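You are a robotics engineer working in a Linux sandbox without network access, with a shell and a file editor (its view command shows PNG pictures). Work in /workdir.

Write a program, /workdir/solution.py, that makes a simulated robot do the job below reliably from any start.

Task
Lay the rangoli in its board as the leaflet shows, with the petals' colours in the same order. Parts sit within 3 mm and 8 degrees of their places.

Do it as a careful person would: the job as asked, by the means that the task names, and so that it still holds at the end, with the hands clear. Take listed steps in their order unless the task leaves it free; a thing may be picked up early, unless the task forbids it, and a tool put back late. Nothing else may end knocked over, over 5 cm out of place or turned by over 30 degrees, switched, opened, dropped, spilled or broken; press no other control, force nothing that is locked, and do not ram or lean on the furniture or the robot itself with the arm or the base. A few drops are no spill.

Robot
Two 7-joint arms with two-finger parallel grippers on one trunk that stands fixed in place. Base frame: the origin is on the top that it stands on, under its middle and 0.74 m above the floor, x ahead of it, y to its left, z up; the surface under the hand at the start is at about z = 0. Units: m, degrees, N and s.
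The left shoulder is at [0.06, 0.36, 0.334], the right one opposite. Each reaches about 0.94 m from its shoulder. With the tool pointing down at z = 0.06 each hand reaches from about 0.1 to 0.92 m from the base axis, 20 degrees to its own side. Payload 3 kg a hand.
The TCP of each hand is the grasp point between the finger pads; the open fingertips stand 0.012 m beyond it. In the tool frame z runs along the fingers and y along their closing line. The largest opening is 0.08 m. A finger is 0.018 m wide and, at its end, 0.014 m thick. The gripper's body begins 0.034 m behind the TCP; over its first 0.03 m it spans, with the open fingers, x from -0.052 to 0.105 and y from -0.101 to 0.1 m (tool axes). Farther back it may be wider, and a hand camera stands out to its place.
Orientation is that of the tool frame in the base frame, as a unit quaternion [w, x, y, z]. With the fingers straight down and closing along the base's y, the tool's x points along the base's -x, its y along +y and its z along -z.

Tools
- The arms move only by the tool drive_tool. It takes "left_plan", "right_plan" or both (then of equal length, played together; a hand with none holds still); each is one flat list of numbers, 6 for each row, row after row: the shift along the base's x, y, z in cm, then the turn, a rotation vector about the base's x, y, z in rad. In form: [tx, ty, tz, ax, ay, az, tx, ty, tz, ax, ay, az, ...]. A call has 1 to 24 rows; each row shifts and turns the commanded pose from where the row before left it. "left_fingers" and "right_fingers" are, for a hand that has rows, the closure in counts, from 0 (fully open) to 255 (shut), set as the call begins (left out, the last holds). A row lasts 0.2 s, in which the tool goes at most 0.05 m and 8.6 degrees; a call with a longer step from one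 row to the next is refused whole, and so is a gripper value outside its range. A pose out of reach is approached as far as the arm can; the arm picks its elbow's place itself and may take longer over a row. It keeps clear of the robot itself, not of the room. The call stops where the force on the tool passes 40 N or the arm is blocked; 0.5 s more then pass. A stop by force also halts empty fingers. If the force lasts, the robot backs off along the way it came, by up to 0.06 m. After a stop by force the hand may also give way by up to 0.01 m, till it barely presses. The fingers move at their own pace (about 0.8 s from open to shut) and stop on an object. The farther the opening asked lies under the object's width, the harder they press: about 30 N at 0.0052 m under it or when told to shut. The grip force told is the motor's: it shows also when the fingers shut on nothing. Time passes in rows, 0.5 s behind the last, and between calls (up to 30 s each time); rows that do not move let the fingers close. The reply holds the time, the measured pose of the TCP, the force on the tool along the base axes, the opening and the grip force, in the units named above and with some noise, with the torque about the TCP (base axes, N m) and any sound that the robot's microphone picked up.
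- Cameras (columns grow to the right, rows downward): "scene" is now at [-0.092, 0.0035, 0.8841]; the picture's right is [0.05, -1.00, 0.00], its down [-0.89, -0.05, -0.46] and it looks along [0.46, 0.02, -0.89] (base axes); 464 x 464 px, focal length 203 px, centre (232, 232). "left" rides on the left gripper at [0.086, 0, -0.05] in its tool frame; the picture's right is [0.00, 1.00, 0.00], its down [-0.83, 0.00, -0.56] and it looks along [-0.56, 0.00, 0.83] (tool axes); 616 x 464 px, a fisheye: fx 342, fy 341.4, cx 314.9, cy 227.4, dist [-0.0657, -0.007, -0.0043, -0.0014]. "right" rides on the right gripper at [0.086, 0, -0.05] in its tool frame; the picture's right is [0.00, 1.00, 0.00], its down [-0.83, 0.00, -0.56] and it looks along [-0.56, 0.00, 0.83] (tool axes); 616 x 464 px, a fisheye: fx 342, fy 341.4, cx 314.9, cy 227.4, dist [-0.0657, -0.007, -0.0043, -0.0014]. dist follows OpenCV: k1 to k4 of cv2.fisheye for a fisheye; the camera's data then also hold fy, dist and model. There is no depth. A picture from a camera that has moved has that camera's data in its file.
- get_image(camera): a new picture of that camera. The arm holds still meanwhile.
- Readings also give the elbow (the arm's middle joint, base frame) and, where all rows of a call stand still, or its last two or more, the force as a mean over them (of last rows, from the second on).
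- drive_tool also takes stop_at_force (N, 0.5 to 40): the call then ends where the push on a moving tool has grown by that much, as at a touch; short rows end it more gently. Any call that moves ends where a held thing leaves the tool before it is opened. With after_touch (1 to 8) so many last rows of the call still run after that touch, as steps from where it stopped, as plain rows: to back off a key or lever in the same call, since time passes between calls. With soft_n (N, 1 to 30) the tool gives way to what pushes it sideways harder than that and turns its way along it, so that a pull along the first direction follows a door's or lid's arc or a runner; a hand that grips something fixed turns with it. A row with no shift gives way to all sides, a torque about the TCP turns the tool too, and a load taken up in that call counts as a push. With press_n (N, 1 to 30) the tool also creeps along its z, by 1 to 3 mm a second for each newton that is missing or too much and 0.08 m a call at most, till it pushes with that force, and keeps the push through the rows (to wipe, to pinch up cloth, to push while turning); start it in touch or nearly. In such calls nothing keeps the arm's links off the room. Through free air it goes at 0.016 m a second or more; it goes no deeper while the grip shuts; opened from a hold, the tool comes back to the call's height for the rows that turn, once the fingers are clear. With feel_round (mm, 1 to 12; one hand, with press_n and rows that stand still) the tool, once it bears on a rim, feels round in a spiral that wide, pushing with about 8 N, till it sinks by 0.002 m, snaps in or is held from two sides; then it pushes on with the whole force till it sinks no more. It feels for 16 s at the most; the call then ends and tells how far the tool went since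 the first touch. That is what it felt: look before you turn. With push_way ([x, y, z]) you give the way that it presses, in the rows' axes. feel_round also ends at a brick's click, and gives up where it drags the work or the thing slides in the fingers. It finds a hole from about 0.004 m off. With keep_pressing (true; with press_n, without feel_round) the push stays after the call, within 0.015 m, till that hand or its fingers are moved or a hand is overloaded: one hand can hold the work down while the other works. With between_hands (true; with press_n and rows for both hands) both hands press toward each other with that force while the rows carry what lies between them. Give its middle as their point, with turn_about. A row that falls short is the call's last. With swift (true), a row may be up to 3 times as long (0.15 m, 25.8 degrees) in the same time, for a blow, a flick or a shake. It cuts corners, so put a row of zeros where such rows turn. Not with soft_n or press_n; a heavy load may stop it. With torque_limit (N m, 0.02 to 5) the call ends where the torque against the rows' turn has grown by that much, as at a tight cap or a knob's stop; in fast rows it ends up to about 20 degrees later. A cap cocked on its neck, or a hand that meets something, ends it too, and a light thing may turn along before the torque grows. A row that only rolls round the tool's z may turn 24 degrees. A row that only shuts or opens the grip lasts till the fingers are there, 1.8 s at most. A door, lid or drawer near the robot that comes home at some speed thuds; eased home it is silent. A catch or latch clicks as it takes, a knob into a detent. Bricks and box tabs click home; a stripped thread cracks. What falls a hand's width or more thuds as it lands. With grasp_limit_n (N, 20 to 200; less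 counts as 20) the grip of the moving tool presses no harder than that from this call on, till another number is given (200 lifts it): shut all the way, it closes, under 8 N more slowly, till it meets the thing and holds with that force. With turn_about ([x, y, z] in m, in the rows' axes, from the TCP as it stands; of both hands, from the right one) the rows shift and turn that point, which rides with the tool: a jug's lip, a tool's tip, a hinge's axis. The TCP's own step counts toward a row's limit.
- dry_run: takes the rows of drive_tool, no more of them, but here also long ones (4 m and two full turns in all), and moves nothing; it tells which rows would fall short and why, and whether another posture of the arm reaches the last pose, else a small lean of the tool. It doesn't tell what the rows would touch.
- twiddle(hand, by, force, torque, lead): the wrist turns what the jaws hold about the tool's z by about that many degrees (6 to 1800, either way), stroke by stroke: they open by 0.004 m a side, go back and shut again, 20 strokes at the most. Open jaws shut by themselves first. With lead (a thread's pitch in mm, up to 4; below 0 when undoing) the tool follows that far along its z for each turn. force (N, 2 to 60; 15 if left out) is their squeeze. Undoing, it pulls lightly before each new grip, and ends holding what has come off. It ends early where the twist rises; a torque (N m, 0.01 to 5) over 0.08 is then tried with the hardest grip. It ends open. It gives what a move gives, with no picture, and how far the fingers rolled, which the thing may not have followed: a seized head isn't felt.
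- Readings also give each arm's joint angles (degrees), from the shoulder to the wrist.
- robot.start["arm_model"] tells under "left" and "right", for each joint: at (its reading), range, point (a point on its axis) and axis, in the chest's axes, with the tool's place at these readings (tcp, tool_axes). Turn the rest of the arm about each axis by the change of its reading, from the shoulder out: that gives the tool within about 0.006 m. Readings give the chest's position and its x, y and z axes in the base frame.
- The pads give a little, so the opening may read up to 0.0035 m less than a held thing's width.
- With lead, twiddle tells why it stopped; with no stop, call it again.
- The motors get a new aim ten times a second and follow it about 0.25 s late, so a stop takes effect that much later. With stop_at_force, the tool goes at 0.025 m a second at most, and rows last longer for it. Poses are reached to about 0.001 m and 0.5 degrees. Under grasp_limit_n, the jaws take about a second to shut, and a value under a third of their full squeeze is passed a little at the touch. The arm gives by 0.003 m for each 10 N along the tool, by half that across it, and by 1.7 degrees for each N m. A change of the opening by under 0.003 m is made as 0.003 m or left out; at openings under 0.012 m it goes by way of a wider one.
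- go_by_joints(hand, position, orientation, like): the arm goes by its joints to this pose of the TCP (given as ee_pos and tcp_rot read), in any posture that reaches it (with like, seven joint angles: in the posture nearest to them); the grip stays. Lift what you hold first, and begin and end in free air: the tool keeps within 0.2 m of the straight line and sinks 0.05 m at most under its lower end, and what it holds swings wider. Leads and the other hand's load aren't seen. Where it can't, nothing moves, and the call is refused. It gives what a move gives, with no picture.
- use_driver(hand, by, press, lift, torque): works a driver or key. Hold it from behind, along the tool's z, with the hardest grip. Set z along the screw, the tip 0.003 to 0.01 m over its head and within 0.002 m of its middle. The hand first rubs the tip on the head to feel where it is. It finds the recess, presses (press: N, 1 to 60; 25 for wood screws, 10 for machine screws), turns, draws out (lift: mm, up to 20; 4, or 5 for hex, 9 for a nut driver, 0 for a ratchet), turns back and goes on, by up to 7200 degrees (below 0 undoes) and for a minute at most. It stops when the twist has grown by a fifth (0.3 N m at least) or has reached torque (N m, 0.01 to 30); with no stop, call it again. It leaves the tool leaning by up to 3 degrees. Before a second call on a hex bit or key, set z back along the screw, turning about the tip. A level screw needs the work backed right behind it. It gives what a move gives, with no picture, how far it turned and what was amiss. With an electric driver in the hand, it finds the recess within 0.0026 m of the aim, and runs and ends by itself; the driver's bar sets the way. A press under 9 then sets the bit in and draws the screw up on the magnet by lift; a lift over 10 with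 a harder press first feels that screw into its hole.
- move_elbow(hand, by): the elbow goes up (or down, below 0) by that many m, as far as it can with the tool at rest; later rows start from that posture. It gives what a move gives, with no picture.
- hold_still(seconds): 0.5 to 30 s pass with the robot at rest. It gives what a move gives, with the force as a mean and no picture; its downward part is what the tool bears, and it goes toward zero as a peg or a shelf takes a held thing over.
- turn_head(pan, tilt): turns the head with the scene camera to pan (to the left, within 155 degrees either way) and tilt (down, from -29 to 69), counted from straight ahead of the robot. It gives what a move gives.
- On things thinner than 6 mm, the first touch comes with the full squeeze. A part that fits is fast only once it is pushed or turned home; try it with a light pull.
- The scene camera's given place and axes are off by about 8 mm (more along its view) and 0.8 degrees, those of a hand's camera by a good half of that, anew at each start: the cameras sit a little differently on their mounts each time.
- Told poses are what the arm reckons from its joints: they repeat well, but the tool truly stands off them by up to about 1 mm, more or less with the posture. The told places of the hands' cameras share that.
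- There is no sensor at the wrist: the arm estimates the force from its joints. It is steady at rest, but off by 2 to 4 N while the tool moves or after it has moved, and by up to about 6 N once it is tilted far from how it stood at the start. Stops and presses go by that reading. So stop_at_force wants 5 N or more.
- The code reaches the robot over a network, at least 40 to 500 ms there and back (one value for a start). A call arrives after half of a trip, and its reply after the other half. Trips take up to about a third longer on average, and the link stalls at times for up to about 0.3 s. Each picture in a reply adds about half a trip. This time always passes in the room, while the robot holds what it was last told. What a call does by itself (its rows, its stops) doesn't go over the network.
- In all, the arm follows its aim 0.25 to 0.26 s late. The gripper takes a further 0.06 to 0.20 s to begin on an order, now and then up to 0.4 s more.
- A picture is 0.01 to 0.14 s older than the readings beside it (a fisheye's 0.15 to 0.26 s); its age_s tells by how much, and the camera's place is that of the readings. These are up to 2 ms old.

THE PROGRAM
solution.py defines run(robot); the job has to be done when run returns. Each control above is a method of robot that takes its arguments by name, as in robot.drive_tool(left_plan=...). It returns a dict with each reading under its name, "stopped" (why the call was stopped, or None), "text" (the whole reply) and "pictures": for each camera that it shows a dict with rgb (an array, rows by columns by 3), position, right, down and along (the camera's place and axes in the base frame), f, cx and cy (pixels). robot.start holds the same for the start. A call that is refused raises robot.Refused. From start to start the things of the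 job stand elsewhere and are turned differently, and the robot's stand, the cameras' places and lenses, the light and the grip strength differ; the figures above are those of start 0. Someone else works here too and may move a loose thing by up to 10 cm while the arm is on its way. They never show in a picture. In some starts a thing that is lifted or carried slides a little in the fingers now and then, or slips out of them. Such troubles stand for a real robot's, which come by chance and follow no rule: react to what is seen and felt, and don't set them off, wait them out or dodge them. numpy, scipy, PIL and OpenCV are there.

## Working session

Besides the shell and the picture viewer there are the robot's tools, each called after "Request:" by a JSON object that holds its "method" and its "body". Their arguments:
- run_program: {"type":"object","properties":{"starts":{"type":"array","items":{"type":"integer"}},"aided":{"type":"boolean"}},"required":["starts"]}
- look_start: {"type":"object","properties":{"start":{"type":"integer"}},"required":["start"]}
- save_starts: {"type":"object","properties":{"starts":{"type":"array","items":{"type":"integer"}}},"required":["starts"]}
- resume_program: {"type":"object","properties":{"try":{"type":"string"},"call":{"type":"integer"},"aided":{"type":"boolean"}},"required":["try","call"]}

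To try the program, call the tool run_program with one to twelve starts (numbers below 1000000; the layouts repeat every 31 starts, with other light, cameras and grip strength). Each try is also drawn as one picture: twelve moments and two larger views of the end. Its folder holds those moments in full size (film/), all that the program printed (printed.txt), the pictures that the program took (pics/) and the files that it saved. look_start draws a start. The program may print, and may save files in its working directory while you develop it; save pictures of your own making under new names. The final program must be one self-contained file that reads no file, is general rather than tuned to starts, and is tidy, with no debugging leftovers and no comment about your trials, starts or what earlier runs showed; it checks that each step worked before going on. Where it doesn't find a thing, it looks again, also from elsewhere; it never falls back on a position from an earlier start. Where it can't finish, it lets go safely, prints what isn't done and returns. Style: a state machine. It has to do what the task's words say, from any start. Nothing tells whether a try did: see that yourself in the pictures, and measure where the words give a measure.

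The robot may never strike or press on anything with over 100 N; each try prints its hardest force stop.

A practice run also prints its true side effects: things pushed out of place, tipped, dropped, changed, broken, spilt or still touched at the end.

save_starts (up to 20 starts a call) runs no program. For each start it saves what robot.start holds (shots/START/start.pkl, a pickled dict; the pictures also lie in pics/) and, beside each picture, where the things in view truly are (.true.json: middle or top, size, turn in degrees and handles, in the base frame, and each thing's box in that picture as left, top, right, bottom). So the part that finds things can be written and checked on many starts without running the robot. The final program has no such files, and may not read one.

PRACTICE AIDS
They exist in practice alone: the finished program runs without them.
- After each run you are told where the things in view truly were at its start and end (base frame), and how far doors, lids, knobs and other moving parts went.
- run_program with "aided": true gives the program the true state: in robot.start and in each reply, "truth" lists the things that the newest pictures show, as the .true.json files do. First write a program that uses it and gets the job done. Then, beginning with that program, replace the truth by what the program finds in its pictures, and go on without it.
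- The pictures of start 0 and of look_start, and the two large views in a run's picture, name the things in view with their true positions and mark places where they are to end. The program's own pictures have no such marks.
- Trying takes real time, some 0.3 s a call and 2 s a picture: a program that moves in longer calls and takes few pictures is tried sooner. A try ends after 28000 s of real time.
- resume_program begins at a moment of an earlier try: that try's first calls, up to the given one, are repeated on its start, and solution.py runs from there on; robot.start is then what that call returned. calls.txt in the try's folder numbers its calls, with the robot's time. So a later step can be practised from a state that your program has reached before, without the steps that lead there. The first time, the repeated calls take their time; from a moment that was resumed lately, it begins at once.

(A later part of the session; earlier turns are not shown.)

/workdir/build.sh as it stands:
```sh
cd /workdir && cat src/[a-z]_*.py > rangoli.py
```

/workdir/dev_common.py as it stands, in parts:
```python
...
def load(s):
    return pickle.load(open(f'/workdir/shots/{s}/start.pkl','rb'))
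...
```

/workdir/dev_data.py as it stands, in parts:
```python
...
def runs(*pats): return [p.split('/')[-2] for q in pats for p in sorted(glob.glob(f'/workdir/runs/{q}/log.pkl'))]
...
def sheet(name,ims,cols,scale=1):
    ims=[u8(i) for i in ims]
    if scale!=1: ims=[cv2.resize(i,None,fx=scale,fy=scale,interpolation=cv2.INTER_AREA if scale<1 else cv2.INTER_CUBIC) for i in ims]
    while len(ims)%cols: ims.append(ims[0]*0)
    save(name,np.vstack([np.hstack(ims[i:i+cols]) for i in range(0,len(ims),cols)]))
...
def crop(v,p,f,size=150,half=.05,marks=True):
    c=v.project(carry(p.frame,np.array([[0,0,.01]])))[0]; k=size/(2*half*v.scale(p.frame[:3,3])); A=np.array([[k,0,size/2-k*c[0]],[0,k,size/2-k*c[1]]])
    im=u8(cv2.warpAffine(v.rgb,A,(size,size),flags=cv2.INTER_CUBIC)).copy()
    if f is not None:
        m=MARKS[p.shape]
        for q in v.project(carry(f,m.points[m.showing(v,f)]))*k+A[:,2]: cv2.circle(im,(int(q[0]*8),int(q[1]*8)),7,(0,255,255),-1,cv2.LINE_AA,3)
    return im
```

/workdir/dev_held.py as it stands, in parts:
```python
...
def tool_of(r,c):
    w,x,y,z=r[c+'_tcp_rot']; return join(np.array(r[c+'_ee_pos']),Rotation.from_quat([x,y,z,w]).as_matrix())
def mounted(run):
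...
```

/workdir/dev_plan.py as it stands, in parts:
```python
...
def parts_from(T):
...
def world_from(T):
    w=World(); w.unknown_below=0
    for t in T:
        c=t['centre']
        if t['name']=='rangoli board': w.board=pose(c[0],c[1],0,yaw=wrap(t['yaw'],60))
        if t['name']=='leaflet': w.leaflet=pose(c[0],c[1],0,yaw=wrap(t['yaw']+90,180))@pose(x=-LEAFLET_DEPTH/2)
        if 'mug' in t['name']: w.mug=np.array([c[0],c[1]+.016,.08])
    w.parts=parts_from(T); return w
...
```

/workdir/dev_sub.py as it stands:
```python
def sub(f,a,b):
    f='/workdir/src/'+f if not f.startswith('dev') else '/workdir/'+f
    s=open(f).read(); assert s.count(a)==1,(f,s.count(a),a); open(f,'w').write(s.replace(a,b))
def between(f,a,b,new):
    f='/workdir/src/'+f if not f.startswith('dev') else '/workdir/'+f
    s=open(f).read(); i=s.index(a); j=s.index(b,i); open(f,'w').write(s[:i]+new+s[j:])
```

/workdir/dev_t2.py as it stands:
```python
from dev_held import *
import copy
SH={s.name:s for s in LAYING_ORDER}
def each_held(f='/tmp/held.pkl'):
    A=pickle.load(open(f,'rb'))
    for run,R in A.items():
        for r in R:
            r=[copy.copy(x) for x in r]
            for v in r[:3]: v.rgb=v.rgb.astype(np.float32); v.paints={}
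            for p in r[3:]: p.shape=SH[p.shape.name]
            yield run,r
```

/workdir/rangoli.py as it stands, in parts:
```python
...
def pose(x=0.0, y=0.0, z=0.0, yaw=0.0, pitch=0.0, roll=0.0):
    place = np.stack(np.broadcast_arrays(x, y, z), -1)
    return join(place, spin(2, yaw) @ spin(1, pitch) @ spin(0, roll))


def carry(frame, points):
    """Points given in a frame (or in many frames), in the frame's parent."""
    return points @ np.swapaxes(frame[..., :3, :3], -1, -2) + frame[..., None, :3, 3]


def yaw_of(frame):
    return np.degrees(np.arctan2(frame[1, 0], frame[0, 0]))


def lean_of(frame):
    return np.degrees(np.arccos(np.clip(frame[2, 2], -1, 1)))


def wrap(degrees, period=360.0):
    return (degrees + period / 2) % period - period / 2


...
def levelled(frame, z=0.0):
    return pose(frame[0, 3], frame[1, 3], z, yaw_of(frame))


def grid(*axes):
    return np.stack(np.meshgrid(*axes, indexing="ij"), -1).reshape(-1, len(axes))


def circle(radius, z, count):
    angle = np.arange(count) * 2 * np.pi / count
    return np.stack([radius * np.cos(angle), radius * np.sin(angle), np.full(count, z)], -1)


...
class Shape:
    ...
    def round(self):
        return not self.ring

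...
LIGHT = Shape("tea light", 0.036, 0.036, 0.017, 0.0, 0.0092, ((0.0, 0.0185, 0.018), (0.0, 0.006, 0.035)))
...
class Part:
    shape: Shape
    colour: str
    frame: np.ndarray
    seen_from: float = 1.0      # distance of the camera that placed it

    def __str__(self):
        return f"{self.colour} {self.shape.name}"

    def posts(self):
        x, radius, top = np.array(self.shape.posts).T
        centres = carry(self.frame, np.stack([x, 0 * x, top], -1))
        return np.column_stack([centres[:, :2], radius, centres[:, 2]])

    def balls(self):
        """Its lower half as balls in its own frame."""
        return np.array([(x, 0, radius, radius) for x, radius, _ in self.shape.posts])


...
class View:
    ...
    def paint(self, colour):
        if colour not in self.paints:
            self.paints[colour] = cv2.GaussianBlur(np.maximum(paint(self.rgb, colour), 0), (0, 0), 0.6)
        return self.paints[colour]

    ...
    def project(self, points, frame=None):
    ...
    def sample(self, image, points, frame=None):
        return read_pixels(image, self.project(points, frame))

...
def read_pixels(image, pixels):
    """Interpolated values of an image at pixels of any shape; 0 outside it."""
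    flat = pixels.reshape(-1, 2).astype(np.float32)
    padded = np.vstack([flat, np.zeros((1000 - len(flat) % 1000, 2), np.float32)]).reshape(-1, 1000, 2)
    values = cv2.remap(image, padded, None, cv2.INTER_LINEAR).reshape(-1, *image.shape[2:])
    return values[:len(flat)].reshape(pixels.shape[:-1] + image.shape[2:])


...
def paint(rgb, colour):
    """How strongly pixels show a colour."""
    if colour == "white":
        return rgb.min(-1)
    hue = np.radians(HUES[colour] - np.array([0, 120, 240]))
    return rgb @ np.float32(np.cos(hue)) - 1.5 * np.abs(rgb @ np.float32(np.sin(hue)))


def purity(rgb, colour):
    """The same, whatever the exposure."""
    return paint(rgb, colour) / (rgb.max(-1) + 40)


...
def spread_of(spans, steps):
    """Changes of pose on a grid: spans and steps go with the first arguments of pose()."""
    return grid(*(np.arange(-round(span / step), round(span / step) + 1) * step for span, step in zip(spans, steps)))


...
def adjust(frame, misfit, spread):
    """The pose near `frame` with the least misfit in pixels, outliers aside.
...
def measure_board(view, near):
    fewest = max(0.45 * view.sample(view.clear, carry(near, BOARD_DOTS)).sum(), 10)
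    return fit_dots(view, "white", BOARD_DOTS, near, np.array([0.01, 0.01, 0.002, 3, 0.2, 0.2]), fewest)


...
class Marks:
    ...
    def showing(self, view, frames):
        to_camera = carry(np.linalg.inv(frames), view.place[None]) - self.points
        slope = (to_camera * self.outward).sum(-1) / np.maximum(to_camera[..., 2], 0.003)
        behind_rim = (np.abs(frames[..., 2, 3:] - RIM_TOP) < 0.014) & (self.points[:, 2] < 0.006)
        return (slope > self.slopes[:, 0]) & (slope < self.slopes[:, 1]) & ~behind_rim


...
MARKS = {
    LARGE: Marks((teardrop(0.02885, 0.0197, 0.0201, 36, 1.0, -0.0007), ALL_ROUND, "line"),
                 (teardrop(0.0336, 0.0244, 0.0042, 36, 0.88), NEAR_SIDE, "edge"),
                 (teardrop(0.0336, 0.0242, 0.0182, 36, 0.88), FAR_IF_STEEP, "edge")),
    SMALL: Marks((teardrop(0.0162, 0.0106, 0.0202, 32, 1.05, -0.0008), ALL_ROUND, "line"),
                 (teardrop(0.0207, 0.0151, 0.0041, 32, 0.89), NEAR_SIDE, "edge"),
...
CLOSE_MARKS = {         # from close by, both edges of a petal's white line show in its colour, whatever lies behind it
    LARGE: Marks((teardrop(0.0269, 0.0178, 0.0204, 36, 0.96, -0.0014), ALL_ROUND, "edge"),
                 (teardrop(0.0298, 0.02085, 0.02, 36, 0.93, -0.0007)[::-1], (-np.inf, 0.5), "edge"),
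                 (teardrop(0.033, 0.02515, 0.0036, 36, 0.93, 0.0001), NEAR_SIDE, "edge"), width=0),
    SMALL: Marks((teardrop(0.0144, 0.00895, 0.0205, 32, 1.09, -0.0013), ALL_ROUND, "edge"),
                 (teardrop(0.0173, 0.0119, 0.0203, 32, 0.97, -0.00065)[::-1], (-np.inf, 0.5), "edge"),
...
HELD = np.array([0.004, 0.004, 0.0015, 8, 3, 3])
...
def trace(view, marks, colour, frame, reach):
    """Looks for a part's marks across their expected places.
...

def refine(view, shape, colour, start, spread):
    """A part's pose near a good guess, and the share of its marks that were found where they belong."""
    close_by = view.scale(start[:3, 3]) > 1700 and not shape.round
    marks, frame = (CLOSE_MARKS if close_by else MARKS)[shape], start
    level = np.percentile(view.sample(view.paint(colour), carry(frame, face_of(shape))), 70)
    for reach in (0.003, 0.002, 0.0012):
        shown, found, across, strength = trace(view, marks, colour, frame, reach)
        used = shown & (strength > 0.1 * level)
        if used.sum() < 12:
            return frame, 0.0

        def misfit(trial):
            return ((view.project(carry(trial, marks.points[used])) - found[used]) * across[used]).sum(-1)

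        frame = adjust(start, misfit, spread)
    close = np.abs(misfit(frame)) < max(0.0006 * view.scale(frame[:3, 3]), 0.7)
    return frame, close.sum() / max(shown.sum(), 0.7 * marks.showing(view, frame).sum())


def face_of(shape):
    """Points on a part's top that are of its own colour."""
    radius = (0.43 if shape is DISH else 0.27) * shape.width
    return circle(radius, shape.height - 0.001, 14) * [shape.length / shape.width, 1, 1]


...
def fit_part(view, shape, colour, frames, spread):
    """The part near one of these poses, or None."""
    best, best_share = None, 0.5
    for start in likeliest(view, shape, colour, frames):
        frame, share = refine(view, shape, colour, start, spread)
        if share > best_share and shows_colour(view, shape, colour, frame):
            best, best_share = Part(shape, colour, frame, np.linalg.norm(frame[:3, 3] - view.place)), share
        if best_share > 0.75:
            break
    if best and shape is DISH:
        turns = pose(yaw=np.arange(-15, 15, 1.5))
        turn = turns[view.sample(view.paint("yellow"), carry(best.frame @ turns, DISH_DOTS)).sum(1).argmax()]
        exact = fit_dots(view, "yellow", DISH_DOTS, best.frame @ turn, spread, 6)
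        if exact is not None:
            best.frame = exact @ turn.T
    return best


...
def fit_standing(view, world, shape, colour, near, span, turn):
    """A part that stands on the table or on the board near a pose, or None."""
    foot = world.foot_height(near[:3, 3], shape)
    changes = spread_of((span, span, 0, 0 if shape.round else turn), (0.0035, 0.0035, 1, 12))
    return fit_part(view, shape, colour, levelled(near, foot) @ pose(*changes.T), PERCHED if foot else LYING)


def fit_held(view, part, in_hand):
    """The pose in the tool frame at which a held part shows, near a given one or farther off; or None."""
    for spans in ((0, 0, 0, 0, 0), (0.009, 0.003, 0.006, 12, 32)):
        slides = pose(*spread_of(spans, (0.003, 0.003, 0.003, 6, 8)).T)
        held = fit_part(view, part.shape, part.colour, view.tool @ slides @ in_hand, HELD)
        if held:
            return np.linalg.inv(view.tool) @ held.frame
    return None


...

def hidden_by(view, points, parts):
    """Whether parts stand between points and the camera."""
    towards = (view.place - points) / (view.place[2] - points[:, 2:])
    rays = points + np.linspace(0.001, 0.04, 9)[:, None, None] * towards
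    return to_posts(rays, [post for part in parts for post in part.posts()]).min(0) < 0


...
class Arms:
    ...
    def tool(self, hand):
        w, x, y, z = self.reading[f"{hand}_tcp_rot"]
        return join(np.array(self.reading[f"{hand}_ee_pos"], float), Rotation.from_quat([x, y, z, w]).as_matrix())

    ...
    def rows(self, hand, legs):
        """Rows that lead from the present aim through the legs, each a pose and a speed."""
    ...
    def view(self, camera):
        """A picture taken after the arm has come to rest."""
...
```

```bash
cd /workdir && cat > dev_catch.py <<'E'
from dev_held import *
np.set_printoptions(precision=1,suppress=True,linewidth=200,sign=' ',floatmode='fixed')
for run in runs(*sys.argv[1:]):
    L=pickle.load(open(f'runs/{run}/log.pkl','rb')); tr=None
    for i,(n,kw,r) in enumerate(L):
        if isinstance(r,dict) and r.get('truth'): t=r['truth']; tr=(t['things'] if isinstance(t,dict) else t)
        if n=='drive_tool' and r['tag']=='lower' and 'stop_at_force' in kw:
            h=[h for h in HANDS if h+'_plan' in kw][0]; a=tool_of(L[i-1][2],h); b=tool_of(r,h)
            plan=np.reshape(kw[h+'_plan'],(-1,6)).sum(0); short=(b[2,3]-a[2,3])*1000-plan[2]*10
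            if short>1.5 and b[2,3]>.03:
                p=min(parts_from(tr),key=lambda q:np.linalg.norm((q.frame-b)[:3,3]))
                print(run[4:],i,h[0],p,'tilt',round(180-lean_of(b)),'short %.1f z %.1f'%(short,b[2,3]*1000),r[h+'_contact_force'],(r['stopped'] or '')[11:17])
E
python3 dev_catch.py '015*' | awk '{k=$1; c[k]++; if(c[k]<=7) print}'; cat > dev_t.py <<'E'
from dev_t2 import *
ims=[]
for run,(a,g,v,p,tg,tv,t0) in each_held():
    if p.shape is LIGHT:
        l=fit_held(v,p,np.linalg.inv(g.tool)@p.frame); ims.append(crop(v,tv,v.tool@l,260,.032))
sheet('t.png',ims[:18],6)
E
python3 dev_t.py
```

```text
start1 332 l pink large petal tilt 15 short 1.6 z 38.1 [1.0, -0.2, 1.8] 
start11 241 r blue large petal tilt 0 short 2.2 z 38.0 [1.1, 0.7, 3.9] row 11
start11 338 l blue large petal tilt 0 short 3.3 z 39.7 [-1.1, 0.5, 0.6] row 11
start13 466 l pink large petal tilt 1 short 5.1 z 41.5 [1.5, -0.1, 0.6] row 11
start16 262 l pink large petal tilt 0 short 4.1 z 40.8 [0.3, 1.1, -0.4] row 11
start16 351 l pink large petal tilt 0 short 1.7 z 39.2 [-0.2, 0.3, -1.5] row 11
start17 102 r yellow small petal tilt 1 short 1.5 z 39.8 [-1.6, -6.5, 2.4] 
start17 107 r yellow small petal tilt 2 short 2.1 z 40.4 [-0.8, -4.2, 1.2] row 11
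start17 283 l yellow small petal tilt 0 short 2.6 z 39.2 [1.5, 0.4, 0.2] row 11
start17 319 l orange large petal tilt 0 short 3.7 z 40.3 [0.0, -0.3, 0.3] row 11
start18 102 l white tea light tilt 1 short 2.2 z 53.0 [-0.4, -0.1, 4.5] 
start18 256 l green small petal tilt 2 short 2.6 z 38.9 [0.6, -0.4, 3.3] row 11
start18 279 l green small petal tilt 1 short 3.0 z 38.2 [2.0, -1.3, 7.7] 
start18 301 l green small petal tilt 2 short 2.2 z 38.0 [1.1, 1.8, 7.3] 
start18 340 r yellow small petal tilt 15 short 3.5 z 40.3 [0.6, 0.9, 2.7] row 11
start18 346 r yellow small petal tilt 17 short 2.7 z 39.5 [1.6, 0.1, 2.2] row 11
start23 244 r yellow small petal tilt 20 short 2.7 z 41.4 [1.1, 1.2, 2.0] row 11
start23 250 r yellow small petal tilt 19 short 5.3 z 43.6 [1.4, 1.5, -1.6] row 11
start23 314 l green small petal tilt 0 short 3.5 z 41.1 [-0.8, -3.4, 6.9] 
start23 319 l green small petal tilt 0 short 3.6 z 41.0 [-1.7, 0.2, 2.0] row 11
start23 340 l green small petal tilt 1 short 2.0 z 38.5 [3.1, -0.8, 4.5] 
start23 345 l green small petal tilt 6 short 2.8 z 39.0 [1.2, 0.3, 5.6] 
start23 366 l green small petal tilt 1 short 4.9 z 40.8 [-1.1, -1.0, 2.0] row 11
start25 196 r yellow small petal tilt 3 short 3.4 z 40.5 [-0.8, -1.1, 0.9] row 11
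start25 330 r pink large petal tilt 0 short 1.6 z 36.9 [-0.2, -0.7, 3.2] 
start28 104 r red lamp dish tilt 15 short 3.3 z 41.4 [1.4, -2.0, 0.9] row 11
start28 110 r red lamp dish tilt 15 short 4.2 z 41.6 [0.2, -0.1, 1.3] row 11
start28 238 l green small petal tilt 14 short 4.9 z 42.6 [-0.6, 0.1, 1.8] row 11
start28 267 r yellow small petal tilt 2 short 8.1 z 44.0 [-0.9, -1.4, 2.8] row 7 
start28 273 r yellow small petal tilt 0 short 9.3 z 43.9 [-0.8, -0.2, 1.8] row 7 
start28 311 r yellow small petal tilt 2 short 5.8 z 42.0 [-0.6, -0.3, 0.8] row 10
start28 351 r yellow small petal tilt 2 short 8.4 z 43.8 [-0.6, 0.1, 2.0] row 7 
start4 130 l yellow small petal tilt 1 short 4.1 z 41.5 [-0.3, 0.6, 0.9] row 11
start4 136 l yellow small petal tilt 1 short 4.2 z 41.1 [-1.1, 0.6, 0.8] row 11
start4 300 r yellow small petal tilt 1 short 4.7 z 40.7 [2.1, -1.6, 1.1] row 10
start4 306 r yellow small petal tilt 3 short 4.2 z 39.7 [1.5, -1.6, 0.5] row 10
start4 327 r yellow small petal tilt 0 short 4.6 z 42.3 [1.2, 0.1, 1.2] row 10
start4 350 r yellow small petal tilt 1 short 2.8 z 38.3 [-0.3, -3.5, 2.7] row 11
start5 189 r green small petal tilt 14 short 2.1 z 38.7 [0.9, 1.3, -0.2] row 11Traceback (most recent call last):
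  File "/workdir/dev_t.py", line 5, in <module>
    l=fit_held(v,p,np.linalg.inv(g.tool)@p.frame); ims.append(crop(v,tv,v.tool@l,260,.032))
                                                                        ~~~~~~^~
ValueError: matmul: Input operand 1 does not have enough dimensions (has 0, gufunc core with signature (n?,k),(k,m?)->(n?,m?) requires 1)
```

View /workdir/pics/t.png

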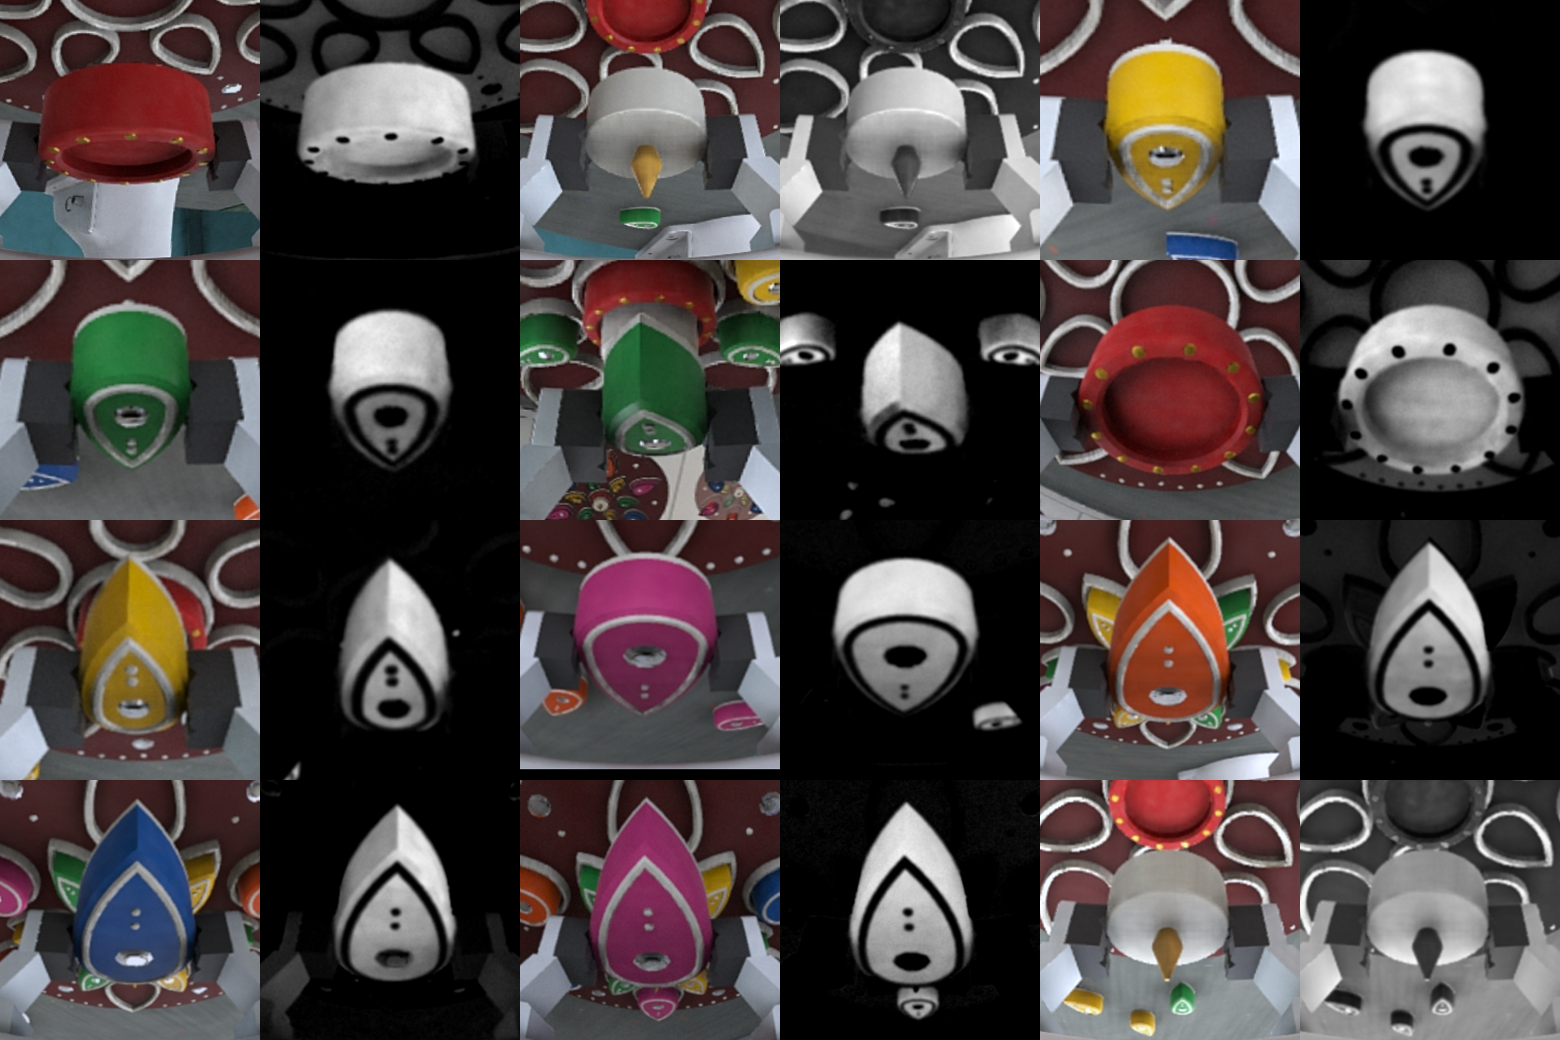

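```bash
cd /workdir && cat > dev_t.py <<'E'
from dev_t2 import *
ims=[]
for run,(a,g,v,p,tg,tv,t0) in each_held():
    if p.shape is LIGHT:
        l=fit_held(v,p,np.linalg.inv(g.tool)@p.frame); ims.append(crop(v,tv,None if l is None else v.tool@l,260,.032)); print(run[4:],l is not None,end=' ')
sheet('t.png',ims[:18],6)
E
python3 dev_t.py
```

```text
start1 True start11 True start13 True start16 True start17 True start18 True start23 True start25 False start25 True start28 True start4 True start5 True start9 True start1 True start1 True start11 True start18 True start18 True start25 True 
```

View /workdir/pics/t.png

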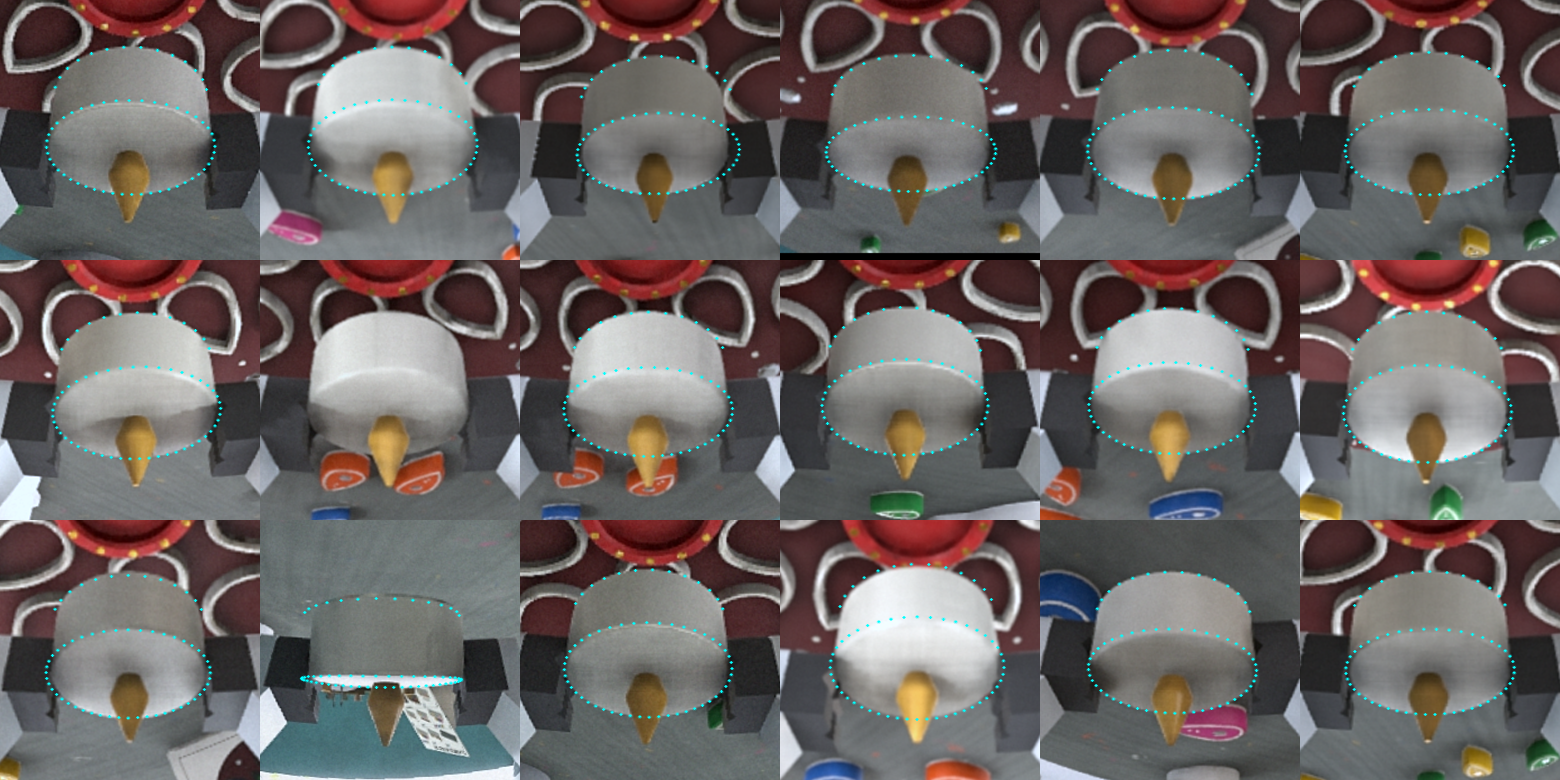

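```bash
cd /workdir && cat > dev_t.py <<'E'
from dev_sub import *
between('g_parts.py','def refine(','def face_of(','''def sight_flame(view, frame):
    """The pixel in the middle of the tea light's flame."""
    axis, scale = view.project(carry(frame, FLAME + grid([0], [0], np.linspace(-0.005, 0.006, 6)))), view.scale(frame[:3, 3])
    pixels = axis.mean(0) + spread_of((0.014, 0.014), (0.0005, 0.0005)) * scale
    pixels = pixels[np.linalg.norm(pixels[:, None] - axis, axis=-1).min(1) < 0.0065 * scale]
    yellow = purity(read_pixels(view.rgb, pixels), "yellow")
    weights = np.clip(yellow / max(np.percentile(yellow, 92), 0.05) - 0.3, 1e-9, 0.3)
    return weights @ pixels / weights.sum()


def refine(view, shape, colour, start, spread):
    """A part's pose near a good guess, and the share of its marks that were found where they belong."""
    close_by = view.scale(start[:3, 3]) > 1700 and not shape.round
    marks, frame = (CLOSE_MARKS if close_by else MARKS)[shape], start
    level = np.percentile(view.sample(view.paint(colour), carry(frame, face_of(shape))), 70)
    for reach in (0.003, 0.002, 0.0012):
        shown, found, across, strength = trace(view, marks, colour, frame, reach)
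        used = shown & (strength > 0.1 * level)
        if used.sum() < 12:
            return frame, 0.0
        points, found, across = marks.points[used], found[used], across[used]
        if shape is LIGHT:
            points, found, across = (np.vstack([edges, np.resize(flame, (FLAME_WEIGHT, edges.shape[1]))]) for edges, flame
                                     in ((points, FLAME), (found, sight_flame(view, frame)), (across, np.eye(2))))

        def misfit(trial):
            return ((view.project(carry(trial, points)) - found) * across).sum(-1)

        frame = adjust(start, misfit, spread)
    close = np.abs(misfit(frame)[:used.sum()]) < max(0.0006 * view.scale(frame[:3, 3]), 0.7)
    return frame, close.sum() / max(shown.sum(), 0.7 * marks.showing(view, frame).sum())


''')
sub('g_parts.py','LYING = ','FLAME, FLAME_WEIGHT = np.array([0, 0, 0.0255]), 30         # its middle, and for how many marks it counts\nLYING = ')
between('g_parts.py','def fit_held(','def hidden_by(','''def fit_held(view, part, expected):
    """The pose at which a held part shows, or None. It may have slid in the fingers from the expected one."""
    slides = view.tool @ pose(*spread_of((0.009, 0.003, 0.009, 12, 32), (0.003, 0.003, 0.003, 6, 8)).T)
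    near, far = (fit_part(view, part.shape, part.colour, frames, HELD)
                 for frames in (expected[None], slides @ np.linalg.inv(view.tool) @ expected))
    held = far if far and (not near or far.sureness > near.sureness + 0.15) else near
    return held and held.frame


''')
sub('c_things.py','''    seen_from: float = 1.0      # distance of the camera that placed it
''','''    seen_from: float = 1.0      # distance of the camera that placed it
    sureness: float = 1.0       # share of its marks that were found
''')
sub('g_parts.py','np.linalg.norm(frame[:3, 3] - view.place)), share','np.linalg.norm(frame[:3, 3] - view.place), share), share')
E
python3 dev_t.py; sh build.sh; cat > dev_eval.py <<'E'
from dev_t2 import *
import rangoli
np.set_printoptions(precision=1,suppress=True,linewidth=200,sign=' ',floatmode='fixed')
only=sys.argv[1] if len(sys.argv)>1 else ''
D=[(run,r) for run,r in each_held() if only in r[3].shape.name] if only else each_held()
def ev(verbose=True):
    E={}
    for run,(a,g,v,p,tg,tv,t0) in D:
        tb=world_from(v.truth).board
        if tb is None: continue
        b=measure_board(v,tb)
        if b is None: continue
        p=fit_standing(a,world_from(v.truth),p.shape,p.colour,p.frame,.004,12)
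        h0=np.linalg.inv(g.tool)@p.frame; f=fit_held(v,p,v.tool@h0)
        if f is None: print('none',run,v.i,p); continue
        ax=levelled(v.tool)[:3,:3]; row=[]
        for h in (v.tool@h0,f):
            F=tb@np.linalg.inv(b)@h
            c=(F@pose(z=.01))[:3,3]-(tv.frame[:3,3]+[0,0,.01])
            row.append(np.r_[c@ax*1000,0 if p.shape.round else wrap(yaw_of(F)-yaw_of(tv.frame))])
        row.append(np.r_[(p.frame-t0.frame)[:3,3]@levelled(a.tool)[:3,:3]*1000,0])
        E.setdefault(p.shape.name,[]).append(row)
        if verbose and(np.abs(row[1][:2]).max()>1.3 or abs(row[1][3])>2.5): print(run[4:],v.i,v.hand[0],p,'tilt',round(180-lean_of(v.tool)),*row[:2],'lean %.1f'%lean_of(f))
    for k,e in E.items():
        e=np.array(e); print(k,len(e))
        for i,n in enumerate(('blind','abs','approach')): print('  ',n,'mean',np.median(e[:,i],0),'p68',np.percentile(np.abs(e[:,i]),68,axis=0),'p95',np.percentile(np.abs(e[:,i]),95,axis=0))
if only=='light':
    for z,wt in((.0255,0),(.024,30),(.0248,30),(.0255,30),(.0263,30),(.0248,60)):
        rangoli.FLAME[2]=z; rangoli.FLAME_WEIGHT=wt; print(z,wt); ev(False)
else: ev()
E
OMP_NUM_THREADS=1 python3 dev_eval.py light | grep -v "blind\|tea light"
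```

```text
0.0255 0
   abs mean [ 0.2  0.1  0.7  0.0] p68 [ 0.6  0.4  1.1  0.0] p95 [ 1.6  0.9  2.0  0.0]
   approach mean [-0.8  0.2  0.0  0.0] p68 [ 1.0  0.7  0.0  0.0] p95 [ 1.7  1.4  0.0  0.0]
0.024 30
   abs mean [-0.0  0.1  0.7  0.0] p68 [ 1.0  0.3  1.1  0.0] p95 [ 2.6  0.7  2.1  0.0]
   approach mean [-0.7  0.2 -0.0  0.0] p68 [ 1.0  0.7  0.0  0.0] p95 [ 1.7  1.4  0.0  0.0]
0.0248 30
   abs mean [-1.1  0.2 -0.4  0.0] p68 [ 1.2  0.5  0.6  0.0] p95 [ 2.6  0.6  1.6  0.0]
   approach mean [-0.5  0.2  0.0  0.0] p68 [ 0.9  0.6  0.0  0.0] p95 [ 1.7  1.4  0.0  0.0]
0.0255 30
   abs mean [-0.9  0.2 -1.1  0.0] p68 [ 2.2  0.5  1.4  0.0] p95 [ 4.3  1.0  4.2  0.0]
   approach mean [-0.6  0.4  0.0  0.0] p68 [ 0.8  0.7  0.0  0.0] p95 [ 1.3  1.4  0.0  0.0]
0.0263 30
   abs mean [-1.9  0.2 -1.6  0.0] p68 [ 2.8  0.5  1.9  0.0] p95 [ 3.8  0.7  2.8  0.0]
   approach mean [-0.6  0.2  0.0  0.0] p68 [ 0.9  0.7  0.0  0.0] p95 [ 1.7  1.4  0.0  0.0]
0.0248 60
   abs mean [-1.2  0.2 -0.4  0.0] p68 [ 1.3  0.3  0.5  0.0] p95 [ 1.7  0.6  1.3  0.0]
   approach mean [-0.3  0.2 -0.0  0.0] p68 [ 0.8  0.7  0.0  0.0] p95 [ 1.3  1.4  0.0  0.0]
```

```bash
cd /workdir && cat > dev_t.py <<'E'
from dev_held import *
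out=[]
for run in runs('015*','013*','012*'):
    w,V=mounted(run)
    for v in V:
        if not v.hand or v.tag not in('approach','check','inspect','search') or not v.truth: continue
        for p in parts_from(v.truth):
            if p.shape is LIGHT and np.linalg.norm(v.place-p.frame[:3,3])<.24 and v.sample(v.clear,carry(p.frame,circle(.025,.01,12))).all():
                if run.endswith('t13') and v.i>135: continue
                tb=world_from(v.truth).board
                if p.frame[2,3]>.01:
                    b=None if tb is None else measure_board(v,tb)
                    if b is None or v.i%3: continue
                    v.frame=tb@np.linalg.inv(b)@v.frame
                v.raw=None; v.paints={}; v.rgb=v.rgb.astype(np.float16); out.append((v,p.frame))
pickle.dump(out,open('/tmp/light.pkl','wb')); print(len(out),sum(f[2,3]>.01 for v,f in out))
E
python3 dev_t.py; cat > dev_t3.py <<'E'
from dev_t2 import *
import rangoli
np.set_printoptions(precision=2,suppress=True,linewidth=200,sign=' ',floatmode='fixed')
D=pickle.load(open('/tmp/light.pkl','rb')); m=MARKS[LIGHT]; rows={0:[],1:[]}; ims=[]
for v,T in D:
    v.rgb=v.rgb.astype(np.float32); d=v.place-T[:3,3]; T=levelled(T,T[2,3]); T=pose(*T[:3,3],yaw=np.degrees(np.arctan2(d[1],d[0]))); el=np.degrees(np.arctan2(d[2],np.hypot(*d[:2])))
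    shown,found,across,st=trace(v,m,'white',T,.0022); e=((found-v.project(carry(T,m.points)))*across).sum(1)/v.scale(T[:3,3])*1000
    ang=np.abs(np.degrees(np.arctan2(m.points[:,1],m.points[:,0]))); top=m.points[:,2]>.01; g=lambda k:np.median(e[k&shown]) if (k&shown).any() else np.nan
    fl=sight_flame(v,T); zs=np.linspace(.018,.032,141); z=zs[np.linalg.norm(v.project(carry(T,grid([0],[0],zs)))-fl,axis=1).argmin()]
    rows[int(T[2,3]>.01)].append([el,g(~top&(ang<35)),g(~top&(ang>35)),g(top&(ang<40)),g(top&(abs(ang-90)<30)),g(top&(ang>140)),z*1000])
    if len(ims)<16 and len(rows[0]+rows[1])%6==0: ims.append(crop(v,Part(LIGHT,'white',T),T,200,.035))
    v.paints={}; v.rgb=None
for k,r in rows.items():
    r=np.array(r); print(k,len(r),'el, bottom front, bottom side, top near, top side, top far, flame z'); print(np.nanmedian(r,0),np.nanstd(r,0),sep='\n')
sheet('t.png',ims,8)
E
python3 dev_t3.py 2>&1 | grep -v Warn
```

```text
140 55
  r=np.array(r); print(k,len(r),'el, bottom front, bottom side, top near, top side, top far, flame z'); print(np.nanmedian(r,0),np.nanstd(r,0),sep='\n')
  var = nanvar(a, axis=axis, dtype=dtype, out=out, ddof=ddof,
0 85 el, bottom front, bottom side, top near, top side, top far, flame z
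[33.55  0.18  0.28 -0.14  0.03  0.00 23.80]
[ 11.11   0.55   0.40   0.52   0.34   0.39   0.62]
1 55 el, bottom front, bottom side, top near, top side, top far, flame z
[ 74.29    nan    nan   0.15   0.18   0.27  24.10]
[ 21.93    nan    nan   0.75   0.31   0.38   3.39]
```

View /workdir/pics/t.png

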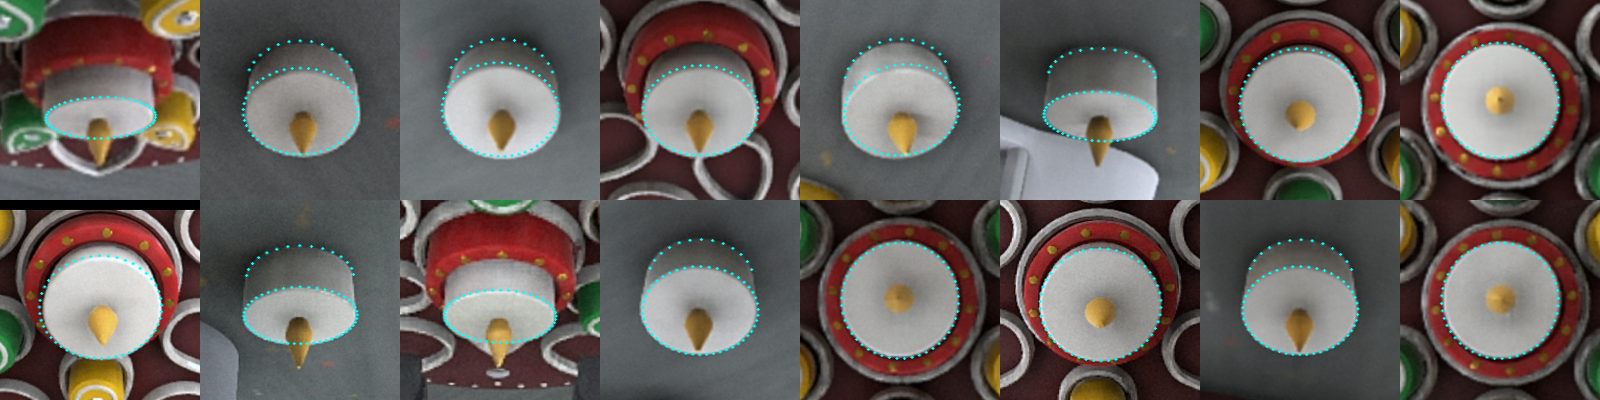

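```bash
cd /workdir && cat > dev_t.py <<'E'
from dev_sub import *
sub('g_parts.py','np.array([0, 0, 0.0255]), 30','np.array([0, 0, 0.0238]), 30')
sub('g_parts.py','np.linspace(-0.005, 0.006, 6)','np.linspace(-0.0033, 0.0077, 6)')
between('g_parts.py','def fit_held(','def hidden_by(','''def fit_held(view, part, expected):
    """The pose at which a held part shows, or None. It may have slid in the fingers from the expected one.

    If it has not, the expected pose has a say in how far off it is, of which a picture tells least.
    """
    slides = view.tool @ pose(*spread_of((0.009, 0.003, 0.009, 12, 32), (0.003, 0.003, 0.003, 6, 8)).T)
    near, far = (fit_part(view, part.shape, part.colour, frames, HELD)
                 for frames in (expected[None], slides @ np.linalg.inv(view.tool) @ expected))
    held = far if far and (not near or far.sureness > near.sureness + 0.15) else near
    if not held:
        return None
    seen, meant = (carry(frame, grid([0], [0], [0.01]))[0] for frame in (held.frame, expected))
    sight = (seen - view.place) / np.linalg.norm(seen - view.place)
    if abs(np.cross(sight, view.tool[:3, 1]) @ (meant - seen)) < 0.0015:
        held.frame[:3, 3] += sight * (sight @ (meant - seen)) * (0.7 if part.shape is LIGHT else 0.3)
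    return held.frame


''')
E
python3 dev_t.py; sh build.sh; sed -i "s/^if only=='light':/if only=='xx':/" dev_eval.py; OMP_NUM_THREADS=1 python3 dev_eval.py
```

```text
start1 225 r yellow small petal tilt 0 [-0.2 -0.2  1.2 -7.5] [ 0.5  1.3  0.9  0.2] lean 0.7
start1 304 l pink large petal tilt 15 [ 4.2  0.1  7.7 -4.1] [ 1.4  0.8  5.6  0.9] lean 7.9
start13 158 l white tea light tilt 0 [-2.0  0.5  0.1  0.0] [-2.0 -0.2 -0.7  0.0] lean 2.9
start16 97 l white tea light tilt 0 [-0.9  0.1 -1.2  0.0] [-1.3 -0.2  0.0  0.0] lean 0.9
none 015_start25 82 white tea light
none 015_start4 109 white tea light
start1 126 r yellow small petal tilt 0 [ 1.0  1.4  0.1  0.5] [ 1.2  1.8 -0.1  0.9] lean 0.5
start1 141 r yellow small petal tilt 0 [ 1.2  1.9 -0.8  0.8] [ 0.9  1.8 -0.3  0.8] lean 0.5
start1 171 r green small petal tilt 15 [ 2.2  0.8  0.7 -0.5] [ 2.1  1.3  1.0  0.4] lean 0.4
start1 186 r green small petal tilt 15 [ 1.4  0.5  0.5  1.1] [ 1.6  0.5  0.5  0.9] lean 0.4
start11 80 r white tea light tilt 0 [-1.3  0.6  4.5  0.0] [ 2.8 -0.8  3.2  0.0] lean 0.4
lamp dish 18
   blind mean [-0.7 -0.4  0.3  0.0] p68 [ 1.0  0.9  0.5  0.0] p95 [ 1.3  1.5  1.5  0.0]
   abs mean [-0.5 -0.1  0.8  0.0] p68 [ 0.7  0.5  0.9  0.0] p95 [ 1.2  0.6  1.2  0.0]
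   approach mean [-0.5  0.4  0.0  0.0] p68 [ 0.9  0.6  0.0  0.0] p95 [ 1.4  1.1  0.0  0.0]
tea light 15
   blind mean [-0.5  0.4  0.1  0.0] p68 [ 0.8  0.6  0.8  0.0] p95 [ 1.5  1.1  2.2  0.0]
   abs mean [-0.4  0.1  0.5  0.0] p68 [ 1.0  0.3  0.7  0.0] p95 [ 2.2  0.7  1.7  0.0]
   approach mean [-0.8  0.2  0.0  0.0] p68 [ 1.0  0.7  0.0  0.0] p95 [ 1.7  1.4  0.0  0.0]
small petal 132
   blind mean [-0.1  0.3 -0.0 -0.1] p68 [ 0.6  0.9  0.5  0.9] p95 [ 1.3  1.8  1.6  7.1]
   abs mean [-0.1  0.0  0.1 -0.1] p68 [ 0.5  0.5  0.4  0.5] p95 [ 1.0  1.0  1.1  0.9]
   approach mean [ 0.0 -0.1  0.0  0.0] p68 [ 0.6  0.8  0.0  0.0] p95 [ 1.2  1.5  0.0  0.0]
large petal 62
   blind mean [-0.1  0.3  0.0 -0.2] p68 [ 0.7  0.9  0.6  1.0] p95 [ 1.5  1.3  2.5  4.0]
   abs mean [-0.2  0.1  0.1  0.1] p68 [ 0.5  0.6  0.4  0.5] p95 [ 0.8  1.1  1.4  0.8]
   approach mean [ 0.3 -0.1 -0.0  0.0] p68 [ 0.7  0.9  0.0  0.0] p95 [ 1.2  1.3  0.0  0.0]
```

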